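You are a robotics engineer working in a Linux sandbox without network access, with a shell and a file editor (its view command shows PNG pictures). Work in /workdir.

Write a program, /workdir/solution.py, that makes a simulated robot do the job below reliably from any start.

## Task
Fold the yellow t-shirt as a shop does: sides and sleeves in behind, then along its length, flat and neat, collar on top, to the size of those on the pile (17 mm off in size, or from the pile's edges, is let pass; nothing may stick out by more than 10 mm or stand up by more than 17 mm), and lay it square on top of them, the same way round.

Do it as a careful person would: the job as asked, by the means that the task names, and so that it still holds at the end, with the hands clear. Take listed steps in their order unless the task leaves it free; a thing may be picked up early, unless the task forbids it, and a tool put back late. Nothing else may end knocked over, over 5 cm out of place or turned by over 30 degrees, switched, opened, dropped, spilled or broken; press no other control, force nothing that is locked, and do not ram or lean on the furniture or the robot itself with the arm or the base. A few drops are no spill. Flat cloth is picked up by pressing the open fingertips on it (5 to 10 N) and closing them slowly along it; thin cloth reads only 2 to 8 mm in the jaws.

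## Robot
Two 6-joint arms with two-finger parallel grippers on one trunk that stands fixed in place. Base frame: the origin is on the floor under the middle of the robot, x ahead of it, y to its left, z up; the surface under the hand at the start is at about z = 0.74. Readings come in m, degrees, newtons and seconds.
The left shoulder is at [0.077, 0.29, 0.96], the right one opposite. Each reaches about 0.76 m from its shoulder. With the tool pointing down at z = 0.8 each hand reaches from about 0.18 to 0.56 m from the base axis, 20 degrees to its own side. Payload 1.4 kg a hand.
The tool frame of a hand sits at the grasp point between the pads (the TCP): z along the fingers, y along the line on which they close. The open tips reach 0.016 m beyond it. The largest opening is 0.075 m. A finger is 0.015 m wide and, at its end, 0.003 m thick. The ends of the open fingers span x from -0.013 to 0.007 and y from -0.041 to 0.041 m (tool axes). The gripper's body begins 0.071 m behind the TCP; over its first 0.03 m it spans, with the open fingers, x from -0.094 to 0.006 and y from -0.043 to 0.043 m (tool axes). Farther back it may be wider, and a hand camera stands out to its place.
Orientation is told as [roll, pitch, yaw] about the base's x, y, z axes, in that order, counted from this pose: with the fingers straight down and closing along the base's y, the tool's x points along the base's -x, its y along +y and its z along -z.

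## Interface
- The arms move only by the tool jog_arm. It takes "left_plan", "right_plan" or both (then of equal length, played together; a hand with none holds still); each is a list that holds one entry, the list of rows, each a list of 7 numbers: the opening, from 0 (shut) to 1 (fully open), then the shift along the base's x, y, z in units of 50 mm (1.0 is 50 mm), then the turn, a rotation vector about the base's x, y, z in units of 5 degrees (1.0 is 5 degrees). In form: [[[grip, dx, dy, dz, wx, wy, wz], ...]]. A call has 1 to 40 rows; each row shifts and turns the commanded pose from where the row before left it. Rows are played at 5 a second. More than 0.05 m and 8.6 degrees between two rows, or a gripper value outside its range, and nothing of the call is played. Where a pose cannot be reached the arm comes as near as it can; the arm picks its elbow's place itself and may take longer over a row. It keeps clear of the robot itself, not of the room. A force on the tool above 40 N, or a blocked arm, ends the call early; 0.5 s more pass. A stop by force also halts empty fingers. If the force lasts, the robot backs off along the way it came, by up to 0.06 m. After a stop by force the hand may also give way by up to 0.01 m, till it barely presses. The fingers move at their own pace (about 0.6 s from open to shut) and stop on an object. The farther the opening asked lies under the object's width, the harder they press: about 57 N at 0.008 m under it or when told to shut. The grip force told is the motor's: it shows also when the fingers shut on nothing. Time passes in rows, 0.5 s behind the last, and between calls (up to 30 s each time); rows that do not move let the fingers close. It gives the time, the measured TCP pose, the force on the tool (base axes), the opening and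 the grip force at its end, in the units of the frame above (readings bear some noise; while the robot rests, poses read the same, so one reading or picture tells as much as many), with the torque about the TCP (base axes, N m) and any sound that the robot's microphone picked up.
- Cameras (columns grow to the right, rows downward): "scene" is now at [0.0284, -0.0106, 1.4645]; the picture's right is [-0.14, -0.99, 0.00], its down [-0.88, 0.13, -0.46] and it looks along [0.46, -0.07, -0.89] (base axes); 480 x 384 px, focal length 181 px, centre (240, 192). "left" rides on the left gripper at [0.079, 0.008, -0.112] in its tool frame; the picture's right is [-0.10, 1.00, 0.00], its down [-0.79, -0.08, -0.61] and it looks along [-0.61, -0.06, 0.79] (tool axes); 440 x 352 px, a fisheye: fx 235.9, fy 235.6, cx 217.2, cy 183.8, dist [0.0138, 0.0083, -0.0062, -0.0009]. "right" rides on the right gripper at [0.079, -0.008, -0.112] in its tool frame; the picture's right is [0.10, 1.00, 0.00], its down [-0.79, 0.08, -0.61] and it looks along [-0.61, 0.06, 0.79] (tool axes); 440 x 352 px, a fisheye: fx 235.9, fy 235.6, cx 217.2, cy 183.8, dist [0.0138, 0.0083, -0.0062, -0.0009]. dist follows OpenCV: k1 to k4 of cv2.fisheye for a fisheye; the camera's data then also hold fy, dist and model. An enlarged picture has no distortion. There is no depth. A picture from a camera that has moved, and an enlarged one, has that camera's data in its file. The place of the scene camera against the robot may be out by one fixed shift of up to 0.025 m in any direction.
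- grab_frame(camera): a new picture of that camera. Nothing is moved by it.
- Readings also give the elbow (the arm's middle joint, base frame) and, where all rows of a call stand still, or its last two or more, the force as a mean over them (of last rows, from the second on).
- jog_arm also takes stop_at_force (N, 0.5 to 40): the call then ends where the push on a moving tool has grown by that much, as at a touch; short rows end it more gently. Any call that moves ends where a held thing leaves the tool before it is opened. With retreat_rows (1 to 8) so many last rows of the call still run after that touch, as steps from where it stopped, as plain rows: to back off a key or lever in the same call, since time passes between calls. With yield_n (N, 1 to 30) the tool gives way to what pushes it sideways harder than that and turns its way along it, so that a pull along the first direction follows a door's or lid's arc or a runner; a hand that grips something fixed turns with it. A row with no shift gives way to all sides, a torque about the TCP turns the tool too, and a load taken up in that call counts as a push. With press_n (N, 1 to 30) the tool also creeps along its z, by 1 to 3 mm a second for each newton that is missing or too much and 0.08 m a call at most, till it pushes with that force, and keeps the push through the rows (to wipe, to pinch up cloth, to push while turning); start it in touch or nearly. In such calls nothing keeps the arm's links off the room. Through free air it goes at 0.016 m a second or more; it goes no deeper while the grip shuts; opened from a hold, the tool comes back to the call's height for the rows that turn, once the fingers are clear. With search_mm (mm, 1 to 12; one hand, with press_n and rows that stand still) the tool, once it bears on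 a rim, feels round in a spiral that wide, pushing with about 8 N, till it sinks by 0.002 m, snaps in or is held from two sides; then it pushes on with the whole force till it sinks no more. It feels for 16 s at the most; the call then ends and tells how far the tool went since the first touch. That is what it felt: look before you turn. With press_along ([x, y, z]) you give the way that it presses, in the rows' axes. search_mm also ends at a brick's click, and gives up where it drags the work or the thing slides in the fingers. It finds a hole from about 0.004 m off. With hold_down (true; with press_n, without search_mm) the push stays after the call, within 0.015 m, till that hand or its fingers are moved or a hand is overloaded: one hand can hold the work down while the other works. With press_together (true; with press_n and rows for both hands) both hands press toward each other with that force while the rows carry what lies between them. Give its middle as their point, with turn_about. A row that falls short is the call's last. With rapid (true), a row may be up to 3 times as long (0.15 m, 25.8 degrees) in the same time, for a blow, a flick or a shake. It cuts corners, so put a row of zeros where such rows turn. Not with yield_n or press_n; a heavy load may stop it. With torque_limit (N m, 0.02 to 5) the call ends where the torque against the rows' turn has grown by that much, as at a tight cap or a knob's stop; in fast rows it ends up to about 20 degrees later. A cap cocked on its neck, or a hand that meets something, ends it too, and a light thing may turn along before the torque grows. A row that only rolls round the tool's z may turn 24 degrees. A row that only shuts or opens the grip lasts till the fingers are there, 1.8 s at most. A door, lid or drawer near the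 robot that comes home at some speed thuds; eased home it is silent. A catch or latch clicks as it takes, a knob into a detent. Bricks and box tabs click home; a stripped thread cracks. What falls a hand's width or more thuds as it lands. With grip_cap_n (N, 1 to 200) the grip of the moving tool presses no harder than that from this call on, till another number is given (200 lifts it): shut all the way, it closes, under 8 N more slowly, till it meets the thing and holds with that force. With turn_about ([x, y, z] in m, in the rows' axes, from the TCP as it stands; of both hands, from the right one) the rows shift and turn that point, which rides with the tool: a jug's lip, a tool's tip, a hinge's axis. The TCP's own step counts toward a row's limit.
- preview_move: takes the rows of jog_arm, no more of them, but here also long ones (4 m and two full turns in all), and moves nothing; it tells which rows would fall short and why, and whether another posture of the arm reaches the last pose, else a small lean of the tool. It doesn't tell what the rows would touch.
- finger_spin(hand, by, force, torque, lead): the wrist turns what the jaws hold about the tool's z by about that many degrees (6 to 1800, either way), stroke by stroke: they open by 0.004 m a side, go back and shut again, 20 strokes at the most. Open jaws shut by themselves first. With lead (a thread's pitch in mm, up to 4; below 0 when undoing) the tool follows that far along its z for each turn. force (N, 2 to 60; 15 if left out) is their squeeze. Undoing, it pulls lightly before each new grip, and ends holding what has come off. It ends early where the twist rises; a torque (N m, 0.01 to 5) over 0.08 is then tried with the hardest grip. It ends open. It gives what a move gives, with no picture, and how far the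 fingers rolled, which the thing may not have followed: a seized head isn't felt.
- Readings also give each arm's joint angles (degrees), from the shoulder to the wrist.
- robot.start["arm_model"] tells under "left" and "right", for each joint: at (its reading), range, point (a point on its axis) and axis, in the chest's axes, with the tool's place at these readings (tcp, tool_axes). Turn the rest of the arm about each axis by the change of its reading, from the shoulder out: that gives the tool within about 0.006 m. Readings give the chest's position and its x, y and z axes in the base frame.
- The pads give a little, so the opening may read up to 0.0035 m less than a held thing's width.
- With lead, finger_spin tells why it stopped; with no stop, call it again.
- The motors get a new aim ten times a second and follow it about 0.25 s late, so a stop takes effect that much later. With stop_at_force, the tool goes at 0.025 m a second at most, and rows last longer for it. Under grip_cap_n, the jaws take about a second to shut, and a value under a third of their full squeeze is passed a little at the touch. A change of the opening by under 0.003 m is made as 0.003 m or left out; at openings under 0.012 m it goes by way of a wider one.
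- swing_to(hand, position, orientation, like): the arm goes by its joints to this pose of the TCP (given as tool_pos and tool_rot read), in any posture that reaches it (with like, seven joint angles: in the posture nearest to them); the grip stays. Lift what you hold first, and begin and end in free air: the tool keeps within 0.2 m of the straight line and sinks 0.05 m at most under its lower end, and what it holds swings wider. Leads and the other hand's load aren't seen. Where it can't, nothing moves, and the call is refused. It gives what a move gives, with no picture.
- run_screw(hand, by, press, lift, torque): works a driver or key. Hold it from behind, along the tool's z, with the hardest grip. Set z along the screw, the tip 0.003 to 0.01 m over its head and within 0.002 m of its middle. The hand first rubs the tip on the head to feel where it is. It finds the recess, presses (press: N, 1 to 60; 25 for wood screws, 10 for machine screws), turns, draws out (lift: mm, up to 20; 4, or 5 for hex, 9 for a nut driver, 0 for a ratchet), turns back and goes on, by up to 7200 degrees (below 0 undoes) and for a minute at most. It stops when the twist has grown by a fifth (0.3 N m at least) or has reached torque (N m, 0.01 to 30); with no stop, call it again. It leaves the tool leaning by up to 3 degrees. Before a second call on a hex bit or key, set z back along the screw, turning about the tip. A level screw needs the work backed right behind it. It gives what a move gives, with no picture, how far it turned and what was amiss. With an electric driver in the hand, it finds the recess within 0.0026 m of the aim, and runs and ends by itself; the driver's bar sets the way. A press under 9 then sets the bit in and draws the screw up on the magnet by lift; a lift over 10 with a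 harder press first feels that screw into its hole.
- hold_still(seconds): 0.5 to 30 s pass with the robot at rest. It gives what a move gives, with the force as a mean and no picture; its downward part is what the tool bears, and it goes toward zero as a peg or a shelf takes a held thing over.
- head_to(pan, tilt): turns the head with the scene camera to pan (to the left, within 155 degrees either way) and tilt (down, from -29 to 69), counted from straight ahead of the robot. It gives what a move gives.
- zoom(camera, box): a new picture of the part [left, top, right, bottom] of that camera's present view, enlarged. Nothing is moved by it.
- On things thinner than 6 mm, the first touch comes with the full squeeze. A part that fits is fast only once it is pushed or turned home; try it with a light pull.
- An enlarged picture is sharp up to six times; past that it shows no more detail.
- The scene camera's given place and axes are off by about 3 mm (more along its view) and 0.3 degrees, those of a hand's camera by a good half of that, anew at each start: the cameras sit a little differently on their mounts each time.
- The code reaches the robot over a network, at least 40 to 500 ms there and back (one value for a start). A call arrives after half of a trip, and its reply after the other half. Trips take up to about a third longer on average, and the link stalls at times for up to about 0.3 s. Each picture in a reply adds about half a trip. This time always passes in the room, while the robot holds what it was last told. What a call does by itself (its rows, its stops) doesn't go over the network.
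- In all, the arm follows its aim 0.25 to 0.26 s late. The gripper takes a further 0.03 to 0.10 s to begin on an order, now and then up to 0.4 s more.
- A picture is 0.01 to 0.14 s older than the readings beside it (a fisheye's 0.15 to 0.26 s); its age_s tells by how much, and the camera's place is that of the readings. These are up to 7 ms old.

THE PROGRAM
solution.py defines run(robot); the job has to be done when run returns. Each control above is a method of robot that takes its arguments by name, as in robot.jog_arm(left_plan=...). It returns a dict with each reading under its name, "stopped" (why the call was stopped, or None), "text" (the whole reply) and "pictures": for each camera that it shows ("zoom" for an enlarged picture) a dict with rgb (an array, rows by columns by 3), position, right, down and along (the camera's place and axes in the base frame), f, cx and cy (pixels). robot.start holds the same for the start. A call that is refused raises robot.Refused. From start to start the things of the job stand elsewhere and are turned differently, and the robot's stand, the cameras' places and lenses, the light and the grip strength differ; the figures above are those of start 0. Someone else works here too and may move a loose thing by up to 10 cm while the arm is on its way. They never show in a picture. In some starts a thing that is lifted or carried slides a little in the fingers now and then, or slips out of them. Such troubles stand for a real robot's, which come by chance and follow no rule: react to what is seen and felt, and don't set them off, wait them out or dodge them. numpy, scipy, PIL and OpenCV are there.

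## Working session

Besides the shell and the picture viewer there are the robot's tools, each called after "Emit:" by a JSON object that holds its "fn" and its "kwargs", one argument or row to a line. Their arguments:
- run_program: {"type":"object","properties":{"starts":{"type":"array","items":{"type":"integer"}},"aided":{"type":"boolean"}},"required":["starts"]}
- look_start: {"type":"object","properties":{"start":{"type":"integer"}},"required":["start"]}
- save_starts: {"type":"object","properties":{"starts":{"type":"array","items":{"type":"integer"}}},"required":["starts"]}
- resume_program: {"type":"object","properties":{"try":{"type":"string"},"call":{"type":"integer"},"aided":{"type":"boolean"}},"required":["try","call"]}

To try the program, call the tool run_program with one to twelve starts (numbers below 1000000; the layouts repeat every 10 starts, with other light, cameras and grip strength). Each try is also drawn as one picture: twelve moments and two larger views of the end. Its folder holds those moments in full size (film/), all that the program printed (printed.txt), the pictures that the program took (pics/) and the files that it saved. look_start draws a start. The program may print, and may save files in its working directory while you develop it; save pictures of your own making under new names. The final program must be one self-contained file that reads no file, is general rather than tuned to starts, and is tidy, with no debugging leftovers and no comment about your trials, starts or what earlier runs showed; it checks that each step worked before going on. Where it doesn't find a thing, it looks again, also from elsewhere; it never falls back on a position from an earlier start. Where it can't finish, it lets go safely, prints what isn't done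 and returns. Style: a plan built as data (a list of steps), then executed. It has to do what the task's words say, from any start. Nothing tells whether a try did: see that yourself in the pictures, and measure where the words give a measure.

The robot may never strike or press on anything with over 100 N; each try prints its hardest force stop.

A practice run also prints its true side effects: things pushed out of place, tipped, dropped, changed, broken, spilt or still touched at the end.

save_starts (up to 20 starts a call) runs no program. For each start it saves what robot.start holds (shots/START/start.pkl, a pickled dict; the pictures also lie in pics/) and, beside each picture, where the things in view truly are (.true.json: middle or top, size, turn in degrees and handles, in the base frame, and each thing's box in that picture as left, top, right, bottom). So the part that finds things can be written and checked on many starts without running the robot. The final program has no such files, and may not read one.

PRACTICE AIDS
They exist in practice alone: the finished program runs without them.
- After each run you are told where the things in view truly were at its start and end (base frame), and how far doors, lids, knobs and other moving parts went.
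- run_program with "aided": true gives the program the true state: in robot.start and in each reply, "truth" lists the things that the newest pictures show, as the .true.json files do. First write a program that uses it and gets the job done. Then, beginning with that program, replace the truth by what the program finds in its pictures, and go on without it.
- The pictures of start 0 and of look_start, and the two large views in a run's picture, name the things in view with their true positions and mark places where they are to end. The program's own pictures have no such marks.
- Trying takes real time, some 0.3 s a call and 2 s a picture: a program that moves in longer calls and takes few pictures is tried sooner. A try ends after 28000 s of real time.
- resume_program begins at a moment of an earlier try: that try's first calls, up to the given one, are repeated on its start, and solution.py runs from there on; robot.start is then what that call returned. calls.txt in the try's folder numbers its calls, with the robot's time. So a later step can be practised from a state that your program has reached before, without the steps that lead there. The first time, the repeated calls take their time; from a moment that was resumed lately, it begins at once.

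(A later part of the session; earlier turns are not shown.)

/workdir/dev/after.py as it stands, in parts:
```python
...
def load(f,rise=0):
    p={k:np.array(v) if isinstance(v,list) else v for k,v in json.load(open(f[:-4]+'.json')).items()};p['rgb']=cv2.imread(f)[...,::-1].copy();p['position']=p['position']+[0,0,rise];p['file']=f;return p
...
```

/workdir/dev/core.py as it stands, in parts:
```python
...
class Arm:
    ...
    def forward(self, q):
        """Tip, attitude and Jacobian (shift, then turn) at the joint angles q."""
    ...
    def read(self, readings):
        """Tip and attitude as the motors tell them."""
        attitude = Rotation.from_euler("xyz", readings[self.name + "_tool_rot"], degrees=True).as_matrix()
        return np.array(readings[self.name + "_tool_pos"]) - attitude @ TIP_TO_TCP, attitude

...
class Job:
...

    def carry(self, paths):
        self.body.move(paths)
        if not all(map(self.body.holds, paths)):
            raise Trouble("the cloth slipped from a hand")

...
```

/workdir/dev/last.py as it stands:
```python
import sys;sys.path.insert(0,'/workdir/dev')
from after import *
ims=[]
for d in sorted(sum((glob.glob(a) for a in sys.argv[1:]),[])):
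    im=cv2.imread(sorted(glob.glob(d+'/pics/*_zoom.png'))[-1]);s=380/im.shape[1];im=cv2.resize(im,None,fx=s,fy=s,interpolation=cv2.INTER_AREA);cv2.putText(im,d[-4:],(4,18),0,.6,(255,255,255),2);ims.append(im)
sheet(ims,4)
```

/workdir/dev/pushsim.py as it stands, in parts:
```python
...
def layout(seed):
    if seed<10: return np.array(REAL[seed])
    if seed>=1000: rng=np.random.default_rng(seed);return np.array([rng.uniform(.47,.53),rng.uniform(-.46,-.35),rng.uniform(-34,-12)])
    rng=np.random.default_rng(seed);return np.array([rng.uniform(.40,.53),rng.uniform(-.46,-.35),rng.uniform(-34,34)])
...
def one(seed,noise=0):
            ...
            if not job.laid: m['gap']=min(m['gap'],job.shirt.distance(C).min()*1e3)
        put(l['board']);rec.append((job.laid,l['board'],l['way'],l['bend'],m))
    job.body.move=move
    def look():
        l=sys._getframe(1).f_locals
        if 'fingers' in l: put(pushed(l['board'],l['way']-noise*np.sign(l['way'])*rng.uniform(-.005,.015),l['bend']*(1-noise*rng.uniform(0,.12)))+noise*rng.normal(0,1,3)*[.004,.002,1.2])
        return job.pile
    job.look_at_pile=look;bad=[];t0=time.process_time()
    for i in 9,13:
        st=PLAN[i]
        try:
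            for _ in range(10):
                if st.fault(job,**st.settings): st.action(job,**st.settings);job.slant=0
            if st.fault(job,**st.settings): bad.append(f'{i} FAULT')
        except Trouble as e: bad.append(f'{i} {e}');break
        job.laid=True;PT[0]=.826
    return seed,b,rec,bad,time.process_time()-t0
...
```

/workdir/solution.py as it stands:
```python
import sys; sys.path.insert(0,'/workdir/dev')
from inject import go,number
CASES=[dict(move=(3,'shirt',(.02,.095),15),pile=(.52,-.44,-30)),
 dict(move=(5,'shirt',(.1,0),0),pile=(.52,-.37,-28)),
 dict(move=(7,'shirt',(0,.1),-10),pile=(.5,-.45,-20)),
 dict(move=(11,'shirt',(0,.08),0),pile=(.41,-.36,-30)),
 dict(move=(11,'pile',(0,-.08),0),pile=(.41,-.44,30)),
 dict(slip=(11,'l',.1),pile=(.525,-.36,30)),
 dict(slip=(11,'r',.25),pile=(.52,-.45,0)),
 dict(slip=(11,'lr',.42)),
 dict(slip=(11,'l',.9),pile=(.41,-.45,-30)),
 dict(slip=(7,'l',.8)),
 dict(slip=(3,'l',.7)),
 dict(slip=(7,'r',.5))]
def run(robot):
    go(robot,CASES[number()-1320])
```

```bash
cd /workdir; for s in 1320 1321 1322 1323 1324 1325 1326 1328; do echo == $s; grep -E "^## (PRE|9|1[0-4])|PRE pile|PRE trouble|plan way|TRUTH 14|STOP" runs/065_start$s/log.txt | cut -c1-175 | sed 's/goal.*//' ; done | head -190; python dev/last.py 'runs/065*'
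```

```text
== 1320
## PRE (0.52, -0.44, -30)
   99 plan way=189 bend=-0.3 from [ 478.  -434.4   16.7] to [ 427.9 -251.7   14. ] 
  107 plan way=187 bend=-0.6 from [ 422.7 -250.3   15.7] to [382.6 -67.5   9. ] 
## PRE out
  115 plan way=29 bend=2.4 from [376.3 -64.4   9.6] to [370.5 -35.9  13.5] 
  123 plan way=-67 bend=-3.7 from [370.2 -31.2  13.3] to [393.5 -93.9  27.5] 
  131 plan way=35 bend=-1.8 from [401.5 -98.1  28. ] to [385.9 -66.4  24.4] 
  139 plan way=-126 bend=-1.4 from [385.5 -63.7  24.5] to [ 447.1 -173.3   34.3] 
  147 plan way=92 bend=-1.2 from [ 452.8 -180.7   35.1] to [ 404.5 -102.9   28.6] 
  155 plan way=37 bend=-2.0 from [401.8 -99.2  28.4] to [385.6 -66.4  24.3] 
PRE pile m=[383.9 -61.9] h=23.1 ax=24.0 left=[67.8 88.3] right=[86.9 93.3] end=[230.1 228.8] W=176 L=223 res=1.3 out=3.1 in=-7.4 ([0.388, -0.047, 0.78], 23.0) ([0.396, -0.041,
## 9 push the pile in front of the shirt
  163 plan way=34 bend=-2.8 from [383.9 -61.9  24.1] to [371.5 -30.2  18.7] 
  171 plan way=-44 bend=3.5 from [367.2 -26.3  19.7] to [378.8 -68.6  10.9] 
## 10 line the shirt up with the pile
## 11 pull the shirt onto the pile
## 12 draw the shirt square
## 13 pat the shirt flat
## 14 push the pile back into its place
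TRUTH 14 hemspread=27 neck-hem lateral=-17 along=15 sides=[194. 174. 203. 187.] top=0.821 green=[389. -58.] h=13 blue=[12, 9] yellow=[-8, 1] box=[[-106, 86], [-109, -88], [94,
== 1321
## PRE (0.52, -0.37, -28)
  107 plan way=156 bend=-0.5 from [ 441.2 -380.6   13.9] to [ 410.2 -228.2    9.1] 
  115 plan way=82 bend=-3.7 from [ 400.8 -219.4   11.5] to [ 396.8 -138.2   -5.8] 
  123 plan way=59 bend=3.7 from [ 393.1 -129.5   -5.3] to [392.1 -70.5   7.3] 
## PRE out
  131 plan way=-198 bend=-2.6 from [395.  -63.8   5.4] to [ 462.2 -247.3   34.8] 
  139 plan way=-225 bend=3.7 from [ 477.6 -250.6   36. ] to [ 523.4 -464.5  -11.8] 
  148 plan way=74 bend=-3.7 from [ 517.3 -458.4  -10.4] to [ 540.3 -388.3  -26. ] 
PRE pile m=[ 543.8 -375.3] h=-26.4 ax=-25.4 left=[66.7 89. ] right=[84.7 92.3] end=[227.6 226. ] W=175 L=225 res=1.1 out=3.1 in=-7.6 ([0.541, -0.367, 0.78], -26.0) ([0.55, -0.
## 9 push the pile in front of the shirt
  156 plan way=-78 bend=-3.5 from [ 544.  -375.3  -25.5] to [ 520.4 -449.   -10. ] 
  164 plan way=211 bend=3.7 from [ 529.1 -446.7   -7.9] to [ 477.8 -247.5   36.8] 
  173 plan way=185 bend=-2.3 from [ 479.6 -237.9   36. ] to [405.5 -70.1  11.7] 
## 10 line the shirt up with the pile
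## 11 pull the shirt onto the pile
## 12 draw the shirt square
## 13 pat the shirt flat
## 14 push the pile back into its place
  204 plan way=-191 bend=-2.1 from [398.9 -67.3  12.4] to [ 475.5 -240.6   35.3] 
  212 plan way=-164 bend=3.7 from [ 481.  -246.1   36.3] to [ 533.2 -398.5    1.6] 
  220 plan way=34 bend=-1.3 from [ 531.2 -383.3    4.5] to [ 529.3 -349.6    2. ] 
  228 plan way=-120 bend=2.2 from [ 527.2 -336.2    1.7] to [ 515.4 -454.8  -13.1] 
  236 plan way=77 bend=-3.2 from [ 517.3 -447.3  -11.4] to [ 541.7 -374.5  -25.7] 
TRUTH 14 hemspread=35 neck-hem lateral=4 along=7 sides=[166. 199. 170. 199.] top=0.826 green=[ 547. -349.] h=-28 blue=[6, 6] yellow=[-12, 4] box=[[-105, -82], [94, -77], [85, 
== 1322
## PRE (0.5, -0.45, -20)
  107 plan way=200 bend=-0.3 from [ 497.8 -425.1   20.4] to [ 434.5 -235.9   16.6] 
  115 plan way=196 bend=-0.7 from [ 429.1 -233.6   18.3] to [380.8 -43.5  10.2] 
## PRE out
  123 plan way=-145 bend=-3.7 from [374.4 -42.6  10.4] to [ 436.9 -172.    41.2] 
  131 plan way=-141 bend=3.7 from [ 449.1 -180.6   41.9] to [ 512.3 -304.7   12. ] 
  139 plan way=46 bend=-2.3 from [ 517.6 -309.2   14.4] to [ 508.5 -264.1    8.4] 
  147 plan way=-179 bend=2.6 from [ 507.  -260.3    7. ] to [ 488.2 -436.9  -19.2] 
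PRE pile m=[ 486.3 -428.4] h=-20.3 ax=-19.5 left=[67.9 87.5] right=[85.4 93.3] end=[228.6 225.2] W=175 L=225 res=1.2 out=2.7 in=-8.9 ([0.495, -0.443, 0.78], -20.0) ([0.504, -0
## 9 push the pile in front of the shirt
  155 plan way=233 bend=3.7 from [ 486.2 -428.5  -19.5] to [ 465.8 -203.4   29.9] 
  164 plan way=180 bend=-1.5 from [ 465.2 -202.5   31.1] to [394.3 -37.6  15.5] 
## 10 line the shirt up with the pile
## 11 pull the shirt onto the pile
## 12 draw the shirt square
## 13 pat the shirt flat
## 14 push the pile back into its place
  195 plan way=-185 bend=-1.1 from [389.6 -35.6  18. ] to [ 464.8 -204.3   30. ] 
  203 plan way=-252 bend=3.6 from [ 471.4 -204.1   34. ] to [ 505.6 -444.8  -17.9] 
TRUTH 14 hemspread=29 neck-hem lateral=-3 along=30 sides=[164. 211. 180. 207.] top=0.825 green=[ 501. -446.] h=-20 blue=[18, 6] yellow=[-9, 3] box=[[-110, -83], [101, -84], [9
== 1323
## PRE (0.41, -0.36, -30)
   75 plan way=164 bend=3.6 from [ 449.8 -351.8  -11.8] to [ 435.4 -190.7   22. ] 
   83 plan way=142 bend=-1.7 from [ 434.8 -185.    23.5] to [393.9 -48.9   9.9] 
## PRE out
   91 plan way=-74 bend=-3.7 from [386.6 -44.5  10.7] to [ 410.1 -114.7   26.4] 
   99 plan way=-254 bend=3.7 from [ 418.8 -114.4   27.2] to [ 420.3 -358.8  -26.5] 
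PRE pile m=[ 415.6 -353.1] h=-26.0 ax=-25.3 left=[67.4 88.2] right=[83.9 94.2] end=[228.9 226.1] W=176 L=224 res=1.1 out=2.7 in=-8.0 ([0.416, -0.361, 0.78], -26.0) ([0.425, -0
## 9 push the pile in front of the shirt
  108 plan way=226 bend=3.7 from [ 415.7 -353.2  -25.3] to [ 420.8 -133.3   22.7] 
  117 plan way=82 bend=-2.9 from [ 421.1 -125.9   24.2] to [396.7 -47.9  10.6] 
## 10 line the shirt up with the pile
## 11 pull the shirt onto the pile
## 9 push the pile in front of the shirt
## 10 line the shirt up with the pile
## 12 draw the shirt square
## 13 pat the shirt flat
## 14 push the pile back into its place
  178 plan way=-111 bend=-1.3 from [394.1 -42.6  11.4] to [ 423.9 -149.7   19.6] 
  186 plan way=-215 bend=3.7 from [ 426.3 -147.9   21.9] to [ 423.  -357.6  -23.7] 
TRUTH 14 hemspread=23 neck-hem lateral=15 along=29 sides=[163. 203. 189. 202.] top=0.82 green=[ 410. -342.] h=-26 blue=[16, 9] yellow=[1, 0] box=[[-97, -86], [106, -92], [99, 
== 1324
## PRE (0.41, -0.44, 30)
   75 plan way=182 bend=2.8 from [ 482.3 -410.8   -7.2] to [ 458.3 -232.5   22.5] 
   83 plan way=175 bend=-1.4 from [ 458.  -234.    23.8] to [408.1 -66.8   9.5] 
## PRE out
   91 plan way=-193 bend=1.9 from [401.  -63.9   9.6] to [ 398.  -255.4  -11.4] 
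   99 plan way=-192 bend=-3.7 from [ 397.8 -264.4  -10.6] to [ 429.5 -450.    29.9] 
PRE pile m=[ 434.7 -471.6] h=27.3 ax=28.3 left=[68.8 84.7] right=[96.4 97.8] end=[228.3 230.5] W=179 L=223 res=1.6 out=5.1 in=-8.5 ([0.417, -0.459, 0.78], 27.0) ([0.424, -0.45
## 9 push the pile in front of the shirt
  107 plan way=210 bend=-3.3 from [ 434.9 -471.5   28.1] to [ 405.9 -268.3  -11.9] 
  116 plan way=191 bend=1.6 from [ 395.6 -256.5  -10.4] to [401.5 -66.2   6.9] 
## 10 line the shirt up with the pile
## 11 pull the shirt onto the pile
  136 plan way=-80 bend=0.2 from [404.7 -59.9   5.5] to [ 411.6 -139.2    4.4] 
## 9 push the pile in front of the shirt
  158 plan way=71 bend=0.9 from [ 412.8 -137.3    5.9] to [403.2 -66.6   9.6] 
## 10 line the shirt up with the pile
## 12 draw the shirt square
## 13 pat the shirt flat
## 14 push the pile back into its place
  197 plan way=-205 bend=1.9 from [401.2 -63.3  11.5] to [ 403.3 -267.1  -10.3] 
  205 plan way=-203 bend=-2.8 from [ 406.4 -273.2   -7. ] to [ 439.7 -470.4   26.1] 
TRUTH 14 hemspread=27 neck-hem lateral=8 along=26 sides=[201. 163. 205. 175.] top=0.825 green=[ 428. -473.] h=22 blue=[10, 4] yellow=[-4, 1] box=[[-105, 80], [-104, -83], [101
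== 1325
## PRE (0.525, -0.36, 30)
   91 plan way=164 bend=0.5 from [ 432.4 -366.1    1.9] to [ 419.6 -202.3    7.1] 
   99 plan way=159 bend=0.2 from [ 416.  -197.3    8.9] to [389.6 -40.4  10.3] 
## PRE out
  107 plan way=-168 bend=-1.2 from [387. -40.  11.] to [ 435.9 -200.1   22.9] 
  115 plan way=-165 bend=-0.8 from [ 440.2 -201.3   24.1] to [ 518.  -347.1   32.1] 
PRE pile m=[ 525.1 -350.8] h=31.7 ax=31.8 left=[80.  86.1] right=[90.1 94.3] end=[229.3 230.9] W=178 L=222 res=1.6 out=4.0 in=-8.6 ([0.523, -0.367, 0.78], 31.0) ([0.529, -0.36
## 9 push the pile in front of the shirt
  123 plan way=170 bend=-0.9 from [ 525.3 -350.9   32. ] to [ 447.  -200.    22.8] 
  131 plan way=163 bend=-1.5 from [ 440.2 -195.2   24.6] to [390.8 -39.9  10.7] 
## 10 line the shirt up with the pile
## 11 pull the shirt onto the pile
## 9 push the pile in front of the shirt
## 10 line the shirt up with the pile
## 12 draw the shirt square
## 13 pat the shirt flat
## 14 push the pile back into its place
  186 plan way=-175 bend=-1.2 from [381.5 -34.8  11.1] to [ 433.5 -201.2   23.5] 
  194 plan way=-175 bend=-0.9 from [ 433.1 -201.9   24.9] to [ 519.4 -353.9   34.3] 
TRUTH 14 hemspread=25 neck-hem lateral=-8 along=5 sides=[198. 162. 198. 188.] top=0.823 green=[ 511. -373.] h=32 blue=[14, 1] yellow=[-8, -4] box=[[-110, 79], [-111, -83], [87
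== 1326
## PRE (0.52, -0.45, 0)
   75 plan way=190 bend=3.7 from [ 511.6 -405.5   -2.4] to [ 455.2 -228.5   37.8] 
   83 plan way=173 bend=-3.0 from [ 455.4 -226.4   39.5] to [383.9 -70.7   9.8] 
## PRE out
   91 plan way=-207 bend=-1.7 from [381.9 -72.4  11.3] to [ 457.4 -264.1   31.7] 
   99 plan way=-212 bend=2.7 from [ 459.8 -262.3   31.8] to [ 515.9 -463.5   -0.6] 
PRE pile m=[ 512.9 -453.7] h=0.1 ax=0.1 left=[77.2 87.8] right=[83.2 93.8] end=[229.7 226.5] W=177 L=224 res=1.6 out=4.2 in=-9.7 ([0.515, -0.44, 0.78], 0.0) ([0.525, -0.44, 0.
## 9 push the pile in front of the shirt
  108 plan way=206 bend=2.7 from [ 512.8 -453.7    0.1] to [ 456.8 -258.4   31.9] 
  117 plan way=198 bend=-2.2 from [ 452.6 -255.2   33.7] to [381.4 -71.7   8.7] 
## 10 line the shirt up with the pile
## 11 pull the shirt onto the pile
## 9 push the pile in front of the shirt
## 10 line the shirt up with the pile
## 12 draw the shirt square
## 13 pat the shirt flat
## 14 push the pile back into its place
  181 plan way=-203 bend=-1.8 from [378.7 -70.5  12. ] to [ 455.1 -257.5   32.5] 
  189 plan way=-207 bend=3.1 from [ 461.3 -256.9   34.8] to [ 518.3 -451.9   -2.2] 
TRUTH 14 hemspread=26 neck-hem lateral=-13 along=14 sides=[168. 197. 186. 198.] top=0.821 green=[ 518. -433.] h=-3 blue=[10, -2] yellow=[-9, -6] box=[[-112, -86], [85, -100], 
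== 1328
## PRE (0.41, -0.45, -30)
   83 plan way=187 bend=0.3 from [ 411.9 -423.     1.7] to [ 400.9 -236.2    5. ] 
   91 plan way=183 bend=-0.2 from [ 389.3 -233.4    7.6] to [368.6 -51.5   5.4] 
## PRE out
   99 plan way=-128 bend=-3.1 from [360.1 -59.1   6.3] to [ 399.2 -180.4   29.4] 
  107 plan way=-137 bend=3.7 from [ 411.  -196.9   29.8] to [ 446.7 -327.2    0.9] 
  115 plan way=47 bend=-2.2 from [ 447.9 -332.3    4.1] to [ 447.  -284.8   -1.9] 
  123 plan way=-173 bend=2.6 from [ 446.8 -277.8   -2.9] to [ 399.1 -443.1  -29.3] 
PRE pile m=[ 398.  -432.7] h=-29.1 ax=-28.6 left=[71.6 89.3] right=[81.8 92.4] end=[229.2 225.1] W=176 L=225 res=1.2 out=3.0 in=-9.2 ([0.399, -0.446, 0.78], -30.0) ([0.407, -0
## 9 push the pile in front of the shirt
  131 plan way=206 bend=3.7 from [ 398.2 -432.7  -28.6] to [ 421.9 -233.2   15. ] 
  139 plan way=183 bend=-0.8 from [ 420.2 -229.1   17.6] to [378.2 -50.7   9. ] 
## 10 line the shirt up with the pile
## 11 pull the shirt onto the pile
## 12 draw the shirt square
## 13 pat the shirt flat
## 14 push the pile back into its place
  186 plan way=-174 bend=-0.6 from [372.3 -52.9  11.8] to [ 417.  -220.9   18. ] 
  194 plan way=-232 bend=3.7 from [ 422.3 -228.9   22.5] to [ 414.1 -453.8  -26.7] 
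TRUTH 14 hemspread=37 neck-hem lateral=-21 along=0 sides=[163. 196. 188. 194.] top=0.827 green=[ 406. -446.] h=-29 blue=[13, 6] yellow=[-13, -3] box=[[-109, -89], [86, -94], [
```

View /workdir/dev/m.png

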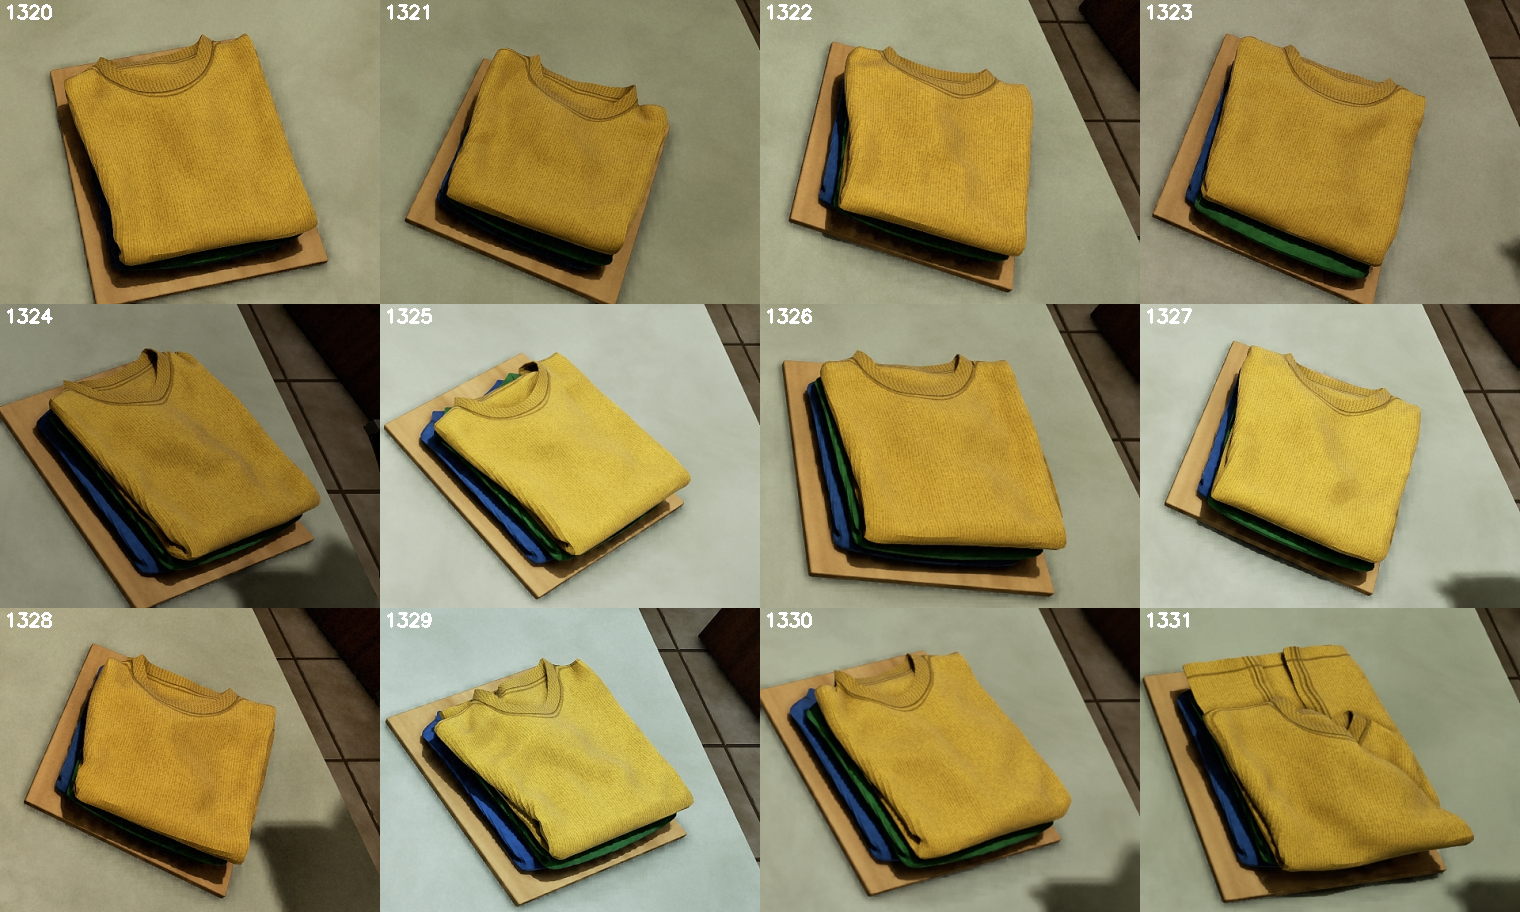

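```bash
cd /workdir && cp dev/core.py solution.py && nproc && sed -i 's/for i in 9,13:/for i in 9,14:/; s/for _ in range(10):/for _ in range(14):/; s/job.laid=True;PT/job.laid=True;job.seat=np.zeros(2);PT/' dev/pushsim.py && time python dev/pushsim.py 'range(1000,1040)' no 1; grep -E "plan way|STOP" runs/065_start1320/log.txt | cut -c1-170; python - <<'E'
import pickle,sys
sys.path.insert(0,'/workdir/dev')
import core
s=pickle.load(open('/workdir/runs/065_start1320/state_8.pkl','rb'));j=s['job'];print(j['table_end'],j['shirt'].middle,j['shirt'].axis,s['cal']['origin'] if 'origin' in s['cal'] else s['cal'].keys())
E
```

```text
2
1005 [0.475, -0.358, -27.68] [] 8 rpile=4 rplate=23 lean=5 gap=3 edge=5 dist=532 J6=22
1006 [0.49, -0.394, -27.448] [] 7 rpile=5 rplate=111 lean=2 gap=3 edge=27 dist=545 J6=27
1013 [0.518, -0.451, -19.201] [] 8 rpile=-2 rplate=88 lean=11 gap=1 edge=77 dist=576 J6=25
1018 [0.506, -0.41, -14.827] [] 5 rpile=2 rplate=81 lean=6 gap=3 edge=72 dist=546 J6=29
1022 [0.47, -0.359, -21.024] [] 6 rpile=5 rplate=37 lean=0 gap=-0 edge=20 dist=503 J6=24
1025 [0.519, -0.391, -30.433] [] 8 rpile=2 rplate=100 lean=5 gap=0 edge=60 dist=542 J6=26
1026 [0.48, -0.395, -29.719] [] 7 rpile=5 rplate=102 lean=1 gap=-3 edge=19 dist=523 J6=24
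1032 [0.523, -0.434, -12.077] [] 5 rpile=3 rplate=65 lean=8 gap=3 edge=36 dist=575 J6=22
8 of 40 flagged; pushes 6.375 cpu 6.957634834724999
   99 plan way=189 bend=-0.3 from [ 478.  -434.4   16.7] to [ 427.9 -251.7   14. ] goal [385.1 -66.7  10. ]
  107 plan way=187 bend=-0.6 from [ 422.7 -250.3   15.7] to [382.6 -67.5   9. ] goal [385.1 -66.7  10. ]
  115 plan way=29 bend=2.4 from [376.3 -64.4   9.6] to [370.5 -35.9  13.5] goal [ 515.1 -450.7  -30. ]
  123 plan way=-67 bend=-3.7 from [370.2 -31.2  13.3] to [393.5 -93.9  27.5] goal [ 515.1 -450.7  -30. ]
  131 plan way=35 bend=-1.8 from [401.5 -98.1  28. ] to [385.9 -66.4  24.4] goal [ 515.1 -450.7  -30. ]
  139 plan way=-126 bend=-1.4 from [385.5 -63.7  24.5] to [ 447.1 -173.3   34.3] goal [ 515.1 -450.7  -30. ]
  147 plan way=92 bend=-1.2 from [ 452.8 -180.7   35.1] to [ 404.5 -102.9   28.6] goal [ 515.1 -450.7  -30. ]
  155 plan way=37 bend=-2.0 from [401.8 -99.2  28.4] to [385.6 -66.4  24.3] goal [ 515.1 -450.7  -30. ]
  163 plan way=34 bend=-2.8 from [383.9 -61.9  24.1] to [371.5 -30.2  18.7] goal [385.1 -66.7  10. ]
  171 plan way=-44 bend=3.5 from [367.2 -26.3  19.7] to [378.8 -68.6  10.9] goal [385.1 -66.7  10. ]
-0.6731199999999999 [ 0.67500714 -0.00572527] 11.174080671880008 dict_keys(['arms', 'state', 'spread'])
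real	2m26.116s
user	4m38.865s
sys	0m0.171s
```

```bash
cd /workdir && python - <<'E'
s=open('dev/pushsim.py').read()
s=s.replace("    if seed>=1000:","    if seed>=2000: rng=np.random.default_rng(seed);return np.array([rng.uniform(.505,.525),rng.uniform(-.455,-.42),rng.uniform(-31,-23)])\n    if seed>=1000:")
open('dev/pushsim.py','w').write(s)
E
time python dev/pushsim.py 'range(2000,2016)' all 1 > /tmp/ps.txt; grep -E "^2|flagged" /tmp/ps.txt; awk '/^2/{if(n)print k,a,b;k=$1;a=0;b=0;n=1} /to  /{a++} /back/{b++} END{print k,a,b}' /tmp/ps.txt | tr '\n' ';'
```

```text
2000 [  0.517  -0.432 -30.784] [] 13.0s
2001 [  0.513  -0.448 -27.199] [] 6.5s
2002 [  0.523  -0.421 -25.735] [] 13.9s
2003 [  0.511  -0.424 -25.789] [] 10.0s
2004 [  0.518  -0.445 -23.67 ] [] 2.8s
2005 [  0.519  -0.438 -24.559] [] 5.7s
2006 [  0.522  -0.435 -28.579] [] 10.3s
2007 [  0.52   -0.438 -29.266] [] 9.6s
2008 [  0.523  -0.431 -24.225] [] 10.3s
2009 [  0.509  -0.434 -23.114] [] 4.8s
2010 [  0.51   -0.435 -28.431] [] 3.7s
2011 [  0.52   -0.446 -25.538] [] 10.7s
2012 [  0.51   -0.452 -28.142] [] 9.6s
2013 [  0.51   -0.446 -29.428] [] 12.6s
2014 [  0.523  -0.43  -28.875] [] 7.8s
2015 [  0.515  -0.447 -24.829] [] 9.9s
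4 of 16 flagged; pushes 8.0 cpu 8.83200014075
2000 3 3;2001 4 4;2002 5 4;2003 3 4;2004 4 3;2005 4 5;2006 4 5;2007 3 3;2008 5 5;2009 4 4;2010 3 3;2011 5 4;2012 3 4;2013 4 4;2014 4 4;2015 5 6;real	1m15.635s
user	2m21.800s
sys	0m0.111s
```

```bash
cd /workdir && diff dev/final_061.py dev/core.py | grep -v '^<' | cut -c1-130; python -m pyflakes dev/core.py 2>&1 | head; awk 'length>120' dev/core.py; grep -nE "open\(|pickle|truth|start 1|TODO" dev/core.py
```

```text
554c554
---
>         self.alarms = {}                # by colour, the outline that last told of a moved thing
627,631c627
---
>         self.expect(outline)
636a633,640
>     def expect(self, outline):
>         """See that the thing with this outline is still in place. The same alarm twice tells nothing new."""
>         _, now = self.close_up(green if outline.colour is green else deep_yellow, outline.level, outline.points)
>         alarm = self.alarms.pop(now.colour, outline)
>         if now.has_left(outline) and now.has_left(alarm):
>             self.alarms[now.colour] = now
>             raise Trouble("something has been moved")
> 
727a732
> FOLD_PITCH = 32                     # how far the hands lean apart
731a737,738
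> FLAP_RELEASE, FOLD_RELEASE = 0.018, 0.038       # how far the jaws open to let go of a flap, and of the packet's fold
> 
800c807
---
>             self.shirt, self.pile = top, replace(top, centre=top.centre - self.seat @ axes(top.axis))
851c858,863
---
>         self.body.move(paths)
>         if not all(map(self.body.holds, paths)):
>             raise Trouble("the cloth slipped from a hand")
> 
>     def turn_over(self, paths):
>         """Carry a flap over. If that goes wrong, take back what is held, or on if the rest has fallen that way."""
854,856c866
---
>             self.carry(paths)
858c868,869
---
>             empty = [hand for hand in paths if not body.holds(hand)]
>             if len(empty) < len(paths):
860,862c871,874
---
>                 reached = distances.argmin()
>                 rest = slice(reached, None, 1 if empty and reached > 0.42 * len(distances) else -1)
>                 body.move({hand: [pose.moved(up=0.03 if hand in empty else 0) for pose in path[rest]]
>                            for hand, path in paths.items()})
865c877
---
>     def let_go(self, away, gap=FLAP_RELEASE):
876a889
>         gap = FOLD_RELEASE if self.shirt and "end" in self.shirt.creases else FLAP_RELEASE
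878c891
---
>             self.body.move({hand: [pose.but(gap=max(pose.gap, gap), push=0)] * 4 for hand, pose in poses.items()})
884a898,900
>             if "end" in self.shirt.creases and not self.laid:
>                 _, packet = self.body.survey(deep_yellow, LAID_TOP)
>                 self.laid = self.pile.distance(packet.points).min() < -0.045
975c991
---
>         self.turn_over(paths)
1005c1021
---
>         self.turn_over(paths)
1011a1028,1029
>         if self.laid and norm(self.seat) > 0.05:
>             raise Impasse("the shirt hangs over the pile's edge")
1045,1047c1063,1065
---
>     def take_fold(self, z):
>         """Pinch the packet near both ends of its fold, which lies towards the robot."""
>         shirt = self.shirt
1054,1055c1072,1090
---
>             grips[hand] = Grip(spot, outwards, shirt.axis - 90 * sign, gap=0.05, pitch=FOLD_PITCH, dip=6)
>         return self.pinch(grips, z)
> 
>     def lay_on_pile(self):
>         """Pull the packet by its fold up over the pile's far edge, and on until it lies square on top."""
>         pile, shirt = self.look_at_pile(), self.look_at_shirt()
>         if self.not_slid() or self.length_not_folded():
>             raise Trouble("the shirt does not lie ready behind the pile")
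>         held = self.take_fold(TABLE + 0.004)
>         self.body.expect(pile.outline)
>         self.pull(held, shirt.length)
> 
>     def draw_square(self):
>         """Take up a packet that has got only part of the way onto the pile, and pull it on."""
>         self.pull(self.take_fold(PILE_TOP + 0.01), self.pile.length)
> 
>     def pull(self, held, length):
>         """Pull the held packet along over the pile, steer it by sight, and let it go when it lies square."""
>         pile, shirt = self.pile, self.shirt
1061,1062c1096,1097
---
>             xy = pile.middle + (short + FOLD_BITE - length / 2) * unit(pile.axis) + across * unit(heading + 90)
>             return Pose(*xy, PILE_TOP + height, heading - 90 * sign, FOLD_PITCH, sign * (32 - 60 * short))
1066c1101
---
>             rim = pose.moved(up=0.04) if self.laid else holding(hand, pile.length - FOLD_BITE, 0.082)
1069a1105
>         self.seat = None
1074c1110
---
>         self.let_go({hand: pile.axis + 180 for hand in HANDS}, FOLD_RELEASE)
1128c1164,1169
---
> 
>     def not_square(self):
>         along, across = self.seat + [self.creep, 0]
>         if along > 0.017:
>             return "the shirt lies too far back on the pile"
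>         if max(-along, abs(across)) > 0.017 or abs(self.shirt.axis - self.pile.axis) > 10:
1136c1177,1178
---
>         if self.not_square():
>             raise Impasse("the shirt has slid back on the pile")
1146a1189
>     rests_on: int = 0       # how many of the steps before it are made good again after a trouble
1157c1200
---
>     Step("fold the near side in", Job.fold_side, Job.side_not_folded, dict(side="left"), rests_on=2),
1160c1203
---
>     Step("fold the far side in", Job.fold_side, Job.side_not_folded, dict(side="right"), rests_on=1),
1164c1207
---
>     Step("fold the shoulders over to the hem", Job.fold_length, Job.length_not_folded, rests_on=1),
1169c1212,1213
---
>     Step("pull the shirt onto the pile", Job.lay_on_pile, Job.not_laid, rests_on=2),
>     Step("draw the shirt square", Job.draw_square, Job.not_square),
1179c1223
---
>     troubles, number = 0, PLAN.index(step)
1183a1228,1231
>             for earlier in PLAN[number - step.rests_on:number] if troubles else []:
>                 fault = carry_out(job, earlier)
>                 if fault:
>                     return fault
python3.13: No module named pyflakes
```

```bash
cd /workdir && python - <<'E'
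def sub(f,a,b):
    s=open(f).read();assert s.count(a)==1,(f,a,s.count(a));open(f,'w').write(s.replace(a,b))
J='dev/parts/f_job.py'
sub(J,'''FLAP_RELEASE, FOLD_RELEASE = 0.018, 0.038       # how far the jaws open to let go of a flap, and of the packet's fold
''','''# Letting go
FLAP_RELEASE = 0.018                # how far the jaws open from a flap
FOLD_RELEASE = 0.038                # and from the packet's fold, which would stay wedged in less
''')
sub(J,'''    def carry(self, paths):
''','''    def carry(self, paths):
        """Carry pinched cloth along paths, and feel that both hands still hold it."""
''')
sub(J,'''"""Carry a flap over. If that goes wrong, take back what is held, or on if the rest has fallen that way."""''','''"""Carry a flap over. After a trouble, what is still held goes back, or on if the rest has fallen forward."""''')
E
python dev/dry.py '[0,7]' | tail -3; awk 'length>120' dev/core.py; cp dev/core.py solution.py; cp dev/core.py dev/final_066.py; cp -r dev/parts dev/parts_066
python - <<'E'
import ast,re
src=open('/workdir/solution.py').read();t=ast.parse(src)
names=[n.name for n in ast.walk(t) if isinstance(n,(ast.FunctionDef,ast.ClassDef))]+[x.id for n in t.body if isinstance(n,ast.Assign) for g in n.targets for x in ast.walk(g) if isinstance(x,ast.Name)]
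print('unused:',[n for n in set(names) if len(re.findall(r'\b'+n+r'\b',src))<2])
E
```

```text
pat the shirt flat : 
push the pile back into its place : rpile=25#0 rlean=-11#7
time 293.39999999999986
unused: []
```

Emit:
{"fn": "run_program", "kwargs": {
  "starts": [1340,1341,1342,1343,1344,1345,1346,1347,1348,1349,1352,1357]
}}

```text
start 1340: the program ran to its end; ended at 242 s after 128 calls; force stops 0; side effects: none; picture: runs/066_start1340/film.png
truly, at the start (base frame, m): yellow t-shirt middle [0.549, -0.022, 0.742], its own corners (two of the hem, then the upper outer ends) [[0.32, -0.191, 0.742], [0.316, 0.142, 0.742], [0.661, 0.232, 0.743], [0.667, -0.273, 0.743]], the middle of its top edge [0.752, -0.019, 0.742], 100% lying open; folded green t-shirt middle [0.484, -0.418, 0.78], turned -74.0 degrees; folded blue t-shirt middle [0.493, -0.406, 0.759], turned -76.0 degrees; linen board middle [0.487, -0.412, 0.744], turned -75.0 degrees
truly, at the end (base frame, m): yellow t-shirt middle [0.465, -0.428, 0.803], its own corners (two of the hem, then the upper outer ends) [[0.55, -0.382, 0.801], [0.555, -0.42, 0.8], [0.48, -0.401, 0.81], [0.464, -0.419, 0.795]], the middle of its top edge [0.569, -0.392, 0.793], 27% lying open; folded green t-shirt middle [0.476, -0.425, 0.78], turned -74.0 degrees; folded blue t-shirt middle [0.493, -0.411, 0.759], turned -77.0 degrees; linen board middle [0.489, -0.417, 0.744], turned -75.0 degrees
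The shirt lies folded on the pile.

start 1341: the program ran to its end; ended at 334 s after 144 calls; force stops 0; side effects: none; picture: runs/066_start1341/film.png
truly, at the start (base frame, m): yellow t-shirt middle [0.525, 0.045, 0.742], its own corners (two of the hem, then the upper outer ends) [[0.255, -0.048, 0.742], [0.35, 0.271, 0.742], [0.707, 0.255, 0.743], [0.563, -0.229, 0.743]], the middle of its top edge [0.719, -0.012, 0.742], 100% lying open; folded green t-shirt middle [0.436, -0.368, 0.78], turned -77.0 degrees; folded blue t-shirt middle [0.447, -0.356, 0.759], turned -79.0 degrees; linen board middle [0.44, -0.363, 0.744], turned -78.0 degrees
truly, at the end (base frame, m): yellow t-shirt middle [0.442, -0.377, 0.802], its own corners (two of the hem, then the upper outer ends) [[0.536, -0.351, 0.801], [0.531, -0.373, 0.802], [0.466, -0.344, 0.803], [0.481, -0.371, 0.803]], the middle of its top edge [0.548, -0.365, 0.795], 26% lying open; folded green t-shirt middle [0.447, -0.375, 0.78], turned -82.0 degrees; folded blue t-shirt middle [0.464, -0.364, 0.759], turned -85.0 degrees; linen board middle [0.459, -0.368, 0.744], turned -83.0 degrees
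The shirt lies folded on the pile.

start 1342: the program ran to its end; ended at 249 s after 136 calls; force stops 0; side effects: none; picture: runs/066_start1342/film.png
truly, at the start (base frame, m): yellow t-shirt middle [0.525, 0.061, 0.742], its own corners (two of the hem, then the upper outer ends) [[0.25, -0.014, 0.742], [0.366, 0.298, 0.742], [0.721, 0.257, 0.743], [0.544, -0.216, 0.743]], the middle of its top edge [0.715, -0.01, 0.742], 100% lying open; folded green t-shirt middle [0.503, -0.436, 0.78], turned -70.0 degrees; folded blue t-shirt middle [0.512, -0.427, 0.759], turned -73.0 degrees; linen board middle [0.506, -0.43, 0.744], turned -71.0 degrees
truly, at the end (base frame, m): yellow t-shirt middle [0.491, -0.444, 0.803], its own corners (two of the hem, then the upper outer ends) [[0.563, -0.394, 0.801], [0.567, -0.424, 0.8], [0.525, -0.414, 0.807], [0.512, -0.433, 0.795]], the middle of its top edge [0.597, -0.401, 0.792], 27% lying open; folded green t-shirt middle [0.501, -0.44, 0.78], turned -69.0 degrees; folded blue t-shirt middle [0.513, -0.43, 0.759], turned -72.0 degrees; linen board middle [0.508, -0.433, 0.744], turned -71.0 degrees
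The shirt lies folded on the pile.

start 1343: the program ran to its end; ended at 259 s after 128 calls; force stops 0; side effects: none; picture: runs/066_start1343/film.png
truly, at the start (base frame, m): yellow t-shirt middle [0.497, 0.124, 0.742], its own corners (two of the hem, then the upper outer ends) [[0.274, -0.055, 0.742], [0.257, 0.278, 0.742], [0.599, 0.381, 0.743], [0.625, -0.123, 0.743]], the middle of its top edge [0.7, 0.134, 0.742], 100% lying open; folded green t-shirt middle [0.451, -0.359, 0.78], turned -102.0 degrees; folded blue t-shirt middle [0.46, -0.36, 0.759], turned -105.0 degrees; linen board middle [0.457, -0.355, 0.744], turned -104.0 degrees
truly, at the end (base frame, m): yellow t-shirt middle [0.441, -0.362, 0.802], its own corners (two of the hem, then the upper outer ends) [[0.53, -0.372, 0.8], [0.532, -0.398, 0.8], [0.469, -0.342, 0.803], [0.489, -0.379, 0.797]], the middle of its top edge [0.545, -0.39, 0.795], 26% lying open; folded green t-shirt middle [0.439, -0.359, 0.78], turned -101.0 degrees; folded blue t-shirt middle [0.461, -0.364, 0.759], turned -103.0 degrees; linen board middle [0.46, -0.357, 0.744], turned -102.0 degrees
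The shirt lies folded on the pile.

start 1344: the program ran to its end; ended at 235 s after 128 calls; force stops 0; side effects: none; picture: runs/066_start1344/film.png
truly, at the start (base frame, m): yellow t-shirt middle [0.497, 0.01, 0.742], its own corners (two of the hem, then the upper outer ends) [[0.29, -0.186, 0.742], [0.245, 0.144, 0.742], [0.577, 0.275, 0.743], [0.645, -0.225, 0.743]], the middle of its top edge [0.698, 0.037, 0.742], 100% lying open; folded green t-shirt middle [0.469, -0.4, 0.78], turned -98.0 degrees; folded blue t-shirt middle [0.479, -0.404, 0.759], turned -100.0 degrees
truly, at the end (base frame, m): yellow t-shirt middle [0.454, -0.39, 0.803], its own corners (two of the hem, then the upper outer ends) [[0.543, -0.395, 0.801], [0.539, -0.415, 0.8], [0.484, -0.385, 0.804], [0.492, -0.411, 0.799]], the middle of its top edge [0.561, -0.412, 0.792], 26% lying open; folded green t-shirt middle [0.457, -0.389, 0.78], turned -102.0 degrees; folded blue t-shirt middle [0.479, -0.393, 0.759], turned -104.0 degrees; linen board middle [0.477, -0.389, 0.744], turned -102.0 degrees
The shirt lies folded on the pile.

start 1345: the program ran to its end; ended at 294 s after 146 calls; force stops 0; side effects: none; picture: runs/066_start1345/film.png
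truly, at the start (base frame, m): yellow t-shirt middle [0.465, 0.05, 0.742], its own corners (two of the hem, then the upper outer ends) [[0.186, -0.008, 0.742], [0.32, 0.296, 0.742], [0.671, 0.235, 0.743], [0.468, -0.227, 0.743]], the middle of its top edge [0.65, -0.031, 0.742], 100% lying open; folded green t-shirt middle [0.433, -0.383, 0.78], turned -89.0 degrees; folded blue t-shirt middle [0.443, -0.379, 0.759], turned -91.0 degrees; linen board middle [0.438, -0.378, 0.744], turned -90.0 degrees
truly, at the end (base frame, m): yellow t-shirt middle [0.406, -0.391, 0.802], its own corners (two of the hem, then the upper outer ends) [[0.498, -0.384, 0.801], [0.495, -0.403, 0.8], [0.429, -0.368, 0.804], [0.415, -0.398, 0.796]], the middle of its top edge [0.514, -0.377, 0.793], 27% lying open; folded green t-shirt middle [0.41, -0.386, 0.78], turned -85.0 degrees; folded blue t-shirt middle [0.43, -0.378, 0.759], turned -88.0 degrees; linen board middle [0.424, -0.383, 0.744], turned -86.0 degrees
The shirt lies folded on the pile.

start 1346: the program ran to its end; ended at 245 s after 128 calls; force stops 0; side effects: none; picture: runs/066_start1346/film.png
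truly, at the start (base frame, m): yellow t-shirt middle [0.473, 0.041, 0.742], its own corners (two of the hem, then the upper outer ends) [[0.267, -0.157, 0.742], [0.22, 0.173, 0.742], [0.551, 0.307, 0.743], [0.622, -0.193, 0.743]], the middle of its top edge [0.674, 0.069, 0.742], 100% lying open; folded green t-shirt middle [0.513, -0.392, 0.78], turned -93.0 degrees; folded blue t-shirt middle [0.523, -0.392, 0.759], turned -96.0 degrees; linen board middle [0.518, -0.388, 0.744], turned -94.0 degrees
truly, at the end (base frame, m): yellow t-shirt middle [0.51, -0.382, 0.803], its own corners (two of the hem, then the upper outer ends) [[0.604, -0.378, 0.801], [0.598, -0.388, 0.799], [0.538, -0.352, 0.808], [0.521, -0.375, 0.802]], the middle of its top edge [0.617, -0.382, 0.794], 25% lying open; folded green t-shirt middle [0.518, -0.377, 0.78], turned -89.0 degrees; folded blue t-shirt middle [0.534, -0.376, 0.759], turned -92.0 degrees; linen board middle [0.531, -0.374, 0.744], turned -91.0 degrees
The shirt lies folded on the pile.

start 1347: the program ran to its end; ended at 298 s after 162 calls; force stops 0; side effects: none; picture: runs/066_start1347/film.png
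truly, at the start (base frame, m): yellow t-shirt middle [0.481, 0.055, 0.742], its own corners (two of the hem, then the upper outer ends) [[0.239, -0.095, 0.742], [0.262, 0.237, 0.742], [0.613, 0.298, 0.743], [0.578, -0.205, 0.743]], the middle of its top edge [0.683, 0.04, 0.742], 100% lying open; folded green t-shirt middle [0.473, -0.44, 0.78], turned -120.0 degrees; folded blue t-shirt middle [0.482, -0.436, 0.759], turned -122.0 degrees; linen board middle [0.48, -0.438, 0.744], turned -121.0 degrees
truly, at the end (base frame, m): yellow t-shirt middle [0.451, -0.41, 0.803], its own corners (two of the hem, then the upper outer ends) [[0.54, -0.446, 0.801], [0.52, -0.47, 0.8], [0.49, -0.399, 0.803], [0.481, -0.433, 0.795]], the middle of its top edge [0.547, -0.462, 0.793], 27% lying open; folded green t-shirt middle [0.455, -0.412, 0.78], turned -119.0 degrees; folded blue t-shirt middle [0.474, -0.414, 0.759], turned -122.0 degrees; linen board middle [0.473, -0.42, 0.744], turned -121.0 degrees
The shirt lies folded on the pile.

start 1348: the program ran to its end; ended at 315 s after 152 calls; force stops 0; side effects: none; picture: runs/066_start1348/film.png
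truly, at the start (base frame, m): yellow t-shirt middle [0.513, 0.041, 0.742], its own corners (two of the hem, then the upper outer ends) [[0.239, -0.039, 0.742], [0.35, 0.275, 0.742], [0.705, 0.24, 0.743], [0.537, -0.235, 0.743]], the middle of its top edge [0.704, -0.027, 0.742], 100% lying open
truly, at the end (base frame, m): yellow t-shirt middle [0.399, -0.435, 0.802], its own corners (two of the hem, then the upper outer ends) [[0.488, -0.419, 0.801], [0.476, -0.462, 0.799], [0.456, -0.421, 0.802], [0.423, -0.454, 0.798]], the middle of its top edge [0.512, -0.427, 0.792], 28% lying open; folded green t-shirt middle [0.408, -0.432, 0.78], turned -94.0 degrees; folded blue t-shirt middle [0.428, -0.434, 0.759], turned -97.0 degrees; linen board middle [0.425, -0.429, 0.744], turned -95.0 degrees
The shirt lies folded on the pile.

start 1349: the program ran to its end; ended at 343 s after 157 calls; force stops 0; side effects: none; picture: runs/066_start1349/film.png
truly, at the start (base frame, m): yellow t-shirt middle [0.549, 0.052, 0.742], its own corners (two of the hem, then the upper outer ends) [[0.401, -0.193, 0.742], [0.27, 0.113, 0.742], [0.555, 0.329, 0.743], [0.753, -0.135, 0.743]], the middle of its top edge [0.735, 0.132, 0.742], 100% lying open; folded green t-shirt middle [0.514, -0.449, 0.78], turned -63.0 degrees; folded blue t-shirt middle [0.52, -0.444, 0.759], turned -65.0 degrees; linen board middle [0.516, -0.442, 0.744], turned -64.0 degrees
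truly, at the end (base frame, m): yellow t-shirt middle [0.524, -0.458, 0.802], its own corners (two of the hem, then the upper outer ends) [[0.592, -0.412, 0.8], [0.613, -0.443, 0.801], [0.546, -0.458, 0.795], [0.561, -0.397, 0.799]], the middle of its top edge [0.63, -0.421, 0.792], 28% lying open; folded green t-shirt middle [0.527, -0.459, 0.78], turned -67.0 degrees; folded blue t-shirt middle [0.535, -0.451, 0.759], turned -70.0 degrees; linen board middle [0.53, -0.452, 0.744], turned -68.0 degrees
The shirt lies folded on the pile.

start 1352: the program ran to its end; ended at 280 s after 130 calls; force stops 0; side effects: none; picture: runs/066_start1352/film.png
truly, at the start (base frame, m): yellow t-shirt middle [0.525, 0.061, 0.742], its own corners (two of the hem, then the upper outer ends) [[0.25, -0.014, 0.742], [0.366, 0.298, 0.742], [0.721, 0.257, 0.743], [0.544, -0.216, 0.743]], the middle of its top edge [0.715, -0.01, 0.742], 100% lying open; folded green t-shirt middle [0.503, -0.437, 0.78], turned -70.0 degrees; folded blue t-shirt middle [0.511, -0.427, 0.759], turned -73.0 degrees; linen board middle [0.506, -0.431, 0.744], turned -71.0 degrees
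truly, at the end (base frame, m): yellow t-shirt middle [0.485, -0.446, 0.802], its own corners (two of the hem, then the upper outer ends) [[0.554, -0.399, 0.8], [0.563, -0.431, 0.799], [0.518, -0.393, 0.803], [0.511, -0.432, 0.795]], the middle of its top edge [0.593, -0.411, 0.792], 28% lying open; folded green t-shirt middle [0.491, -0.442, 0.78], turned -70.0 degrees; folded blue t-shirt middle [0.51, -0.43, 0.759], turned -73.0 degrees; linen board middle [0.509, -0.431, 0.744], turned -72.0 degrees
The shirt lies folded on the pile.

start 1357: the program ran to its end; ended at 315 s after 155 calls; force stops 0; side effects: none; picture: runs/066_start1357/film.png
truly, at the start (base frame, m): yellow t-shirt middle [0.481, 0.055, 0.742], its own corners (two of the hem, then the upper outer ends) [[0.239, -0.095, 0.742], [0.262, 0.237, 0.742], [0.613, 0.298, 0.743], [0.578, -0.205, 0.743]], the middle of its top edge [0.683, 0.041, 0.742], 100% lying open
truly, at the end (base frame, m): yellow t-shirt middle [0.46, -0.428, 0.802], its own corners (two of the hem, then the upper outer ends) [[0.553, -0.459, 0.801], [0.529, -0.485, 0.805], [0.501, -0.44, 0.802], [0.465, -0.487, 0.8]], the middle of its top edge [0.557, -0.472, 0.795], 26% lying open; folded green t-shirt middle [0.473, -0.429, 0.78], turned -117.0 degrees; folded blue t-shirt middle [0.482, -0.425, 0.759], turned -120.0 degrees; linen board middle [0.479, -0.429, 0.744], turned -117.0 degrees
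The shirt lies folded on the pile.
```

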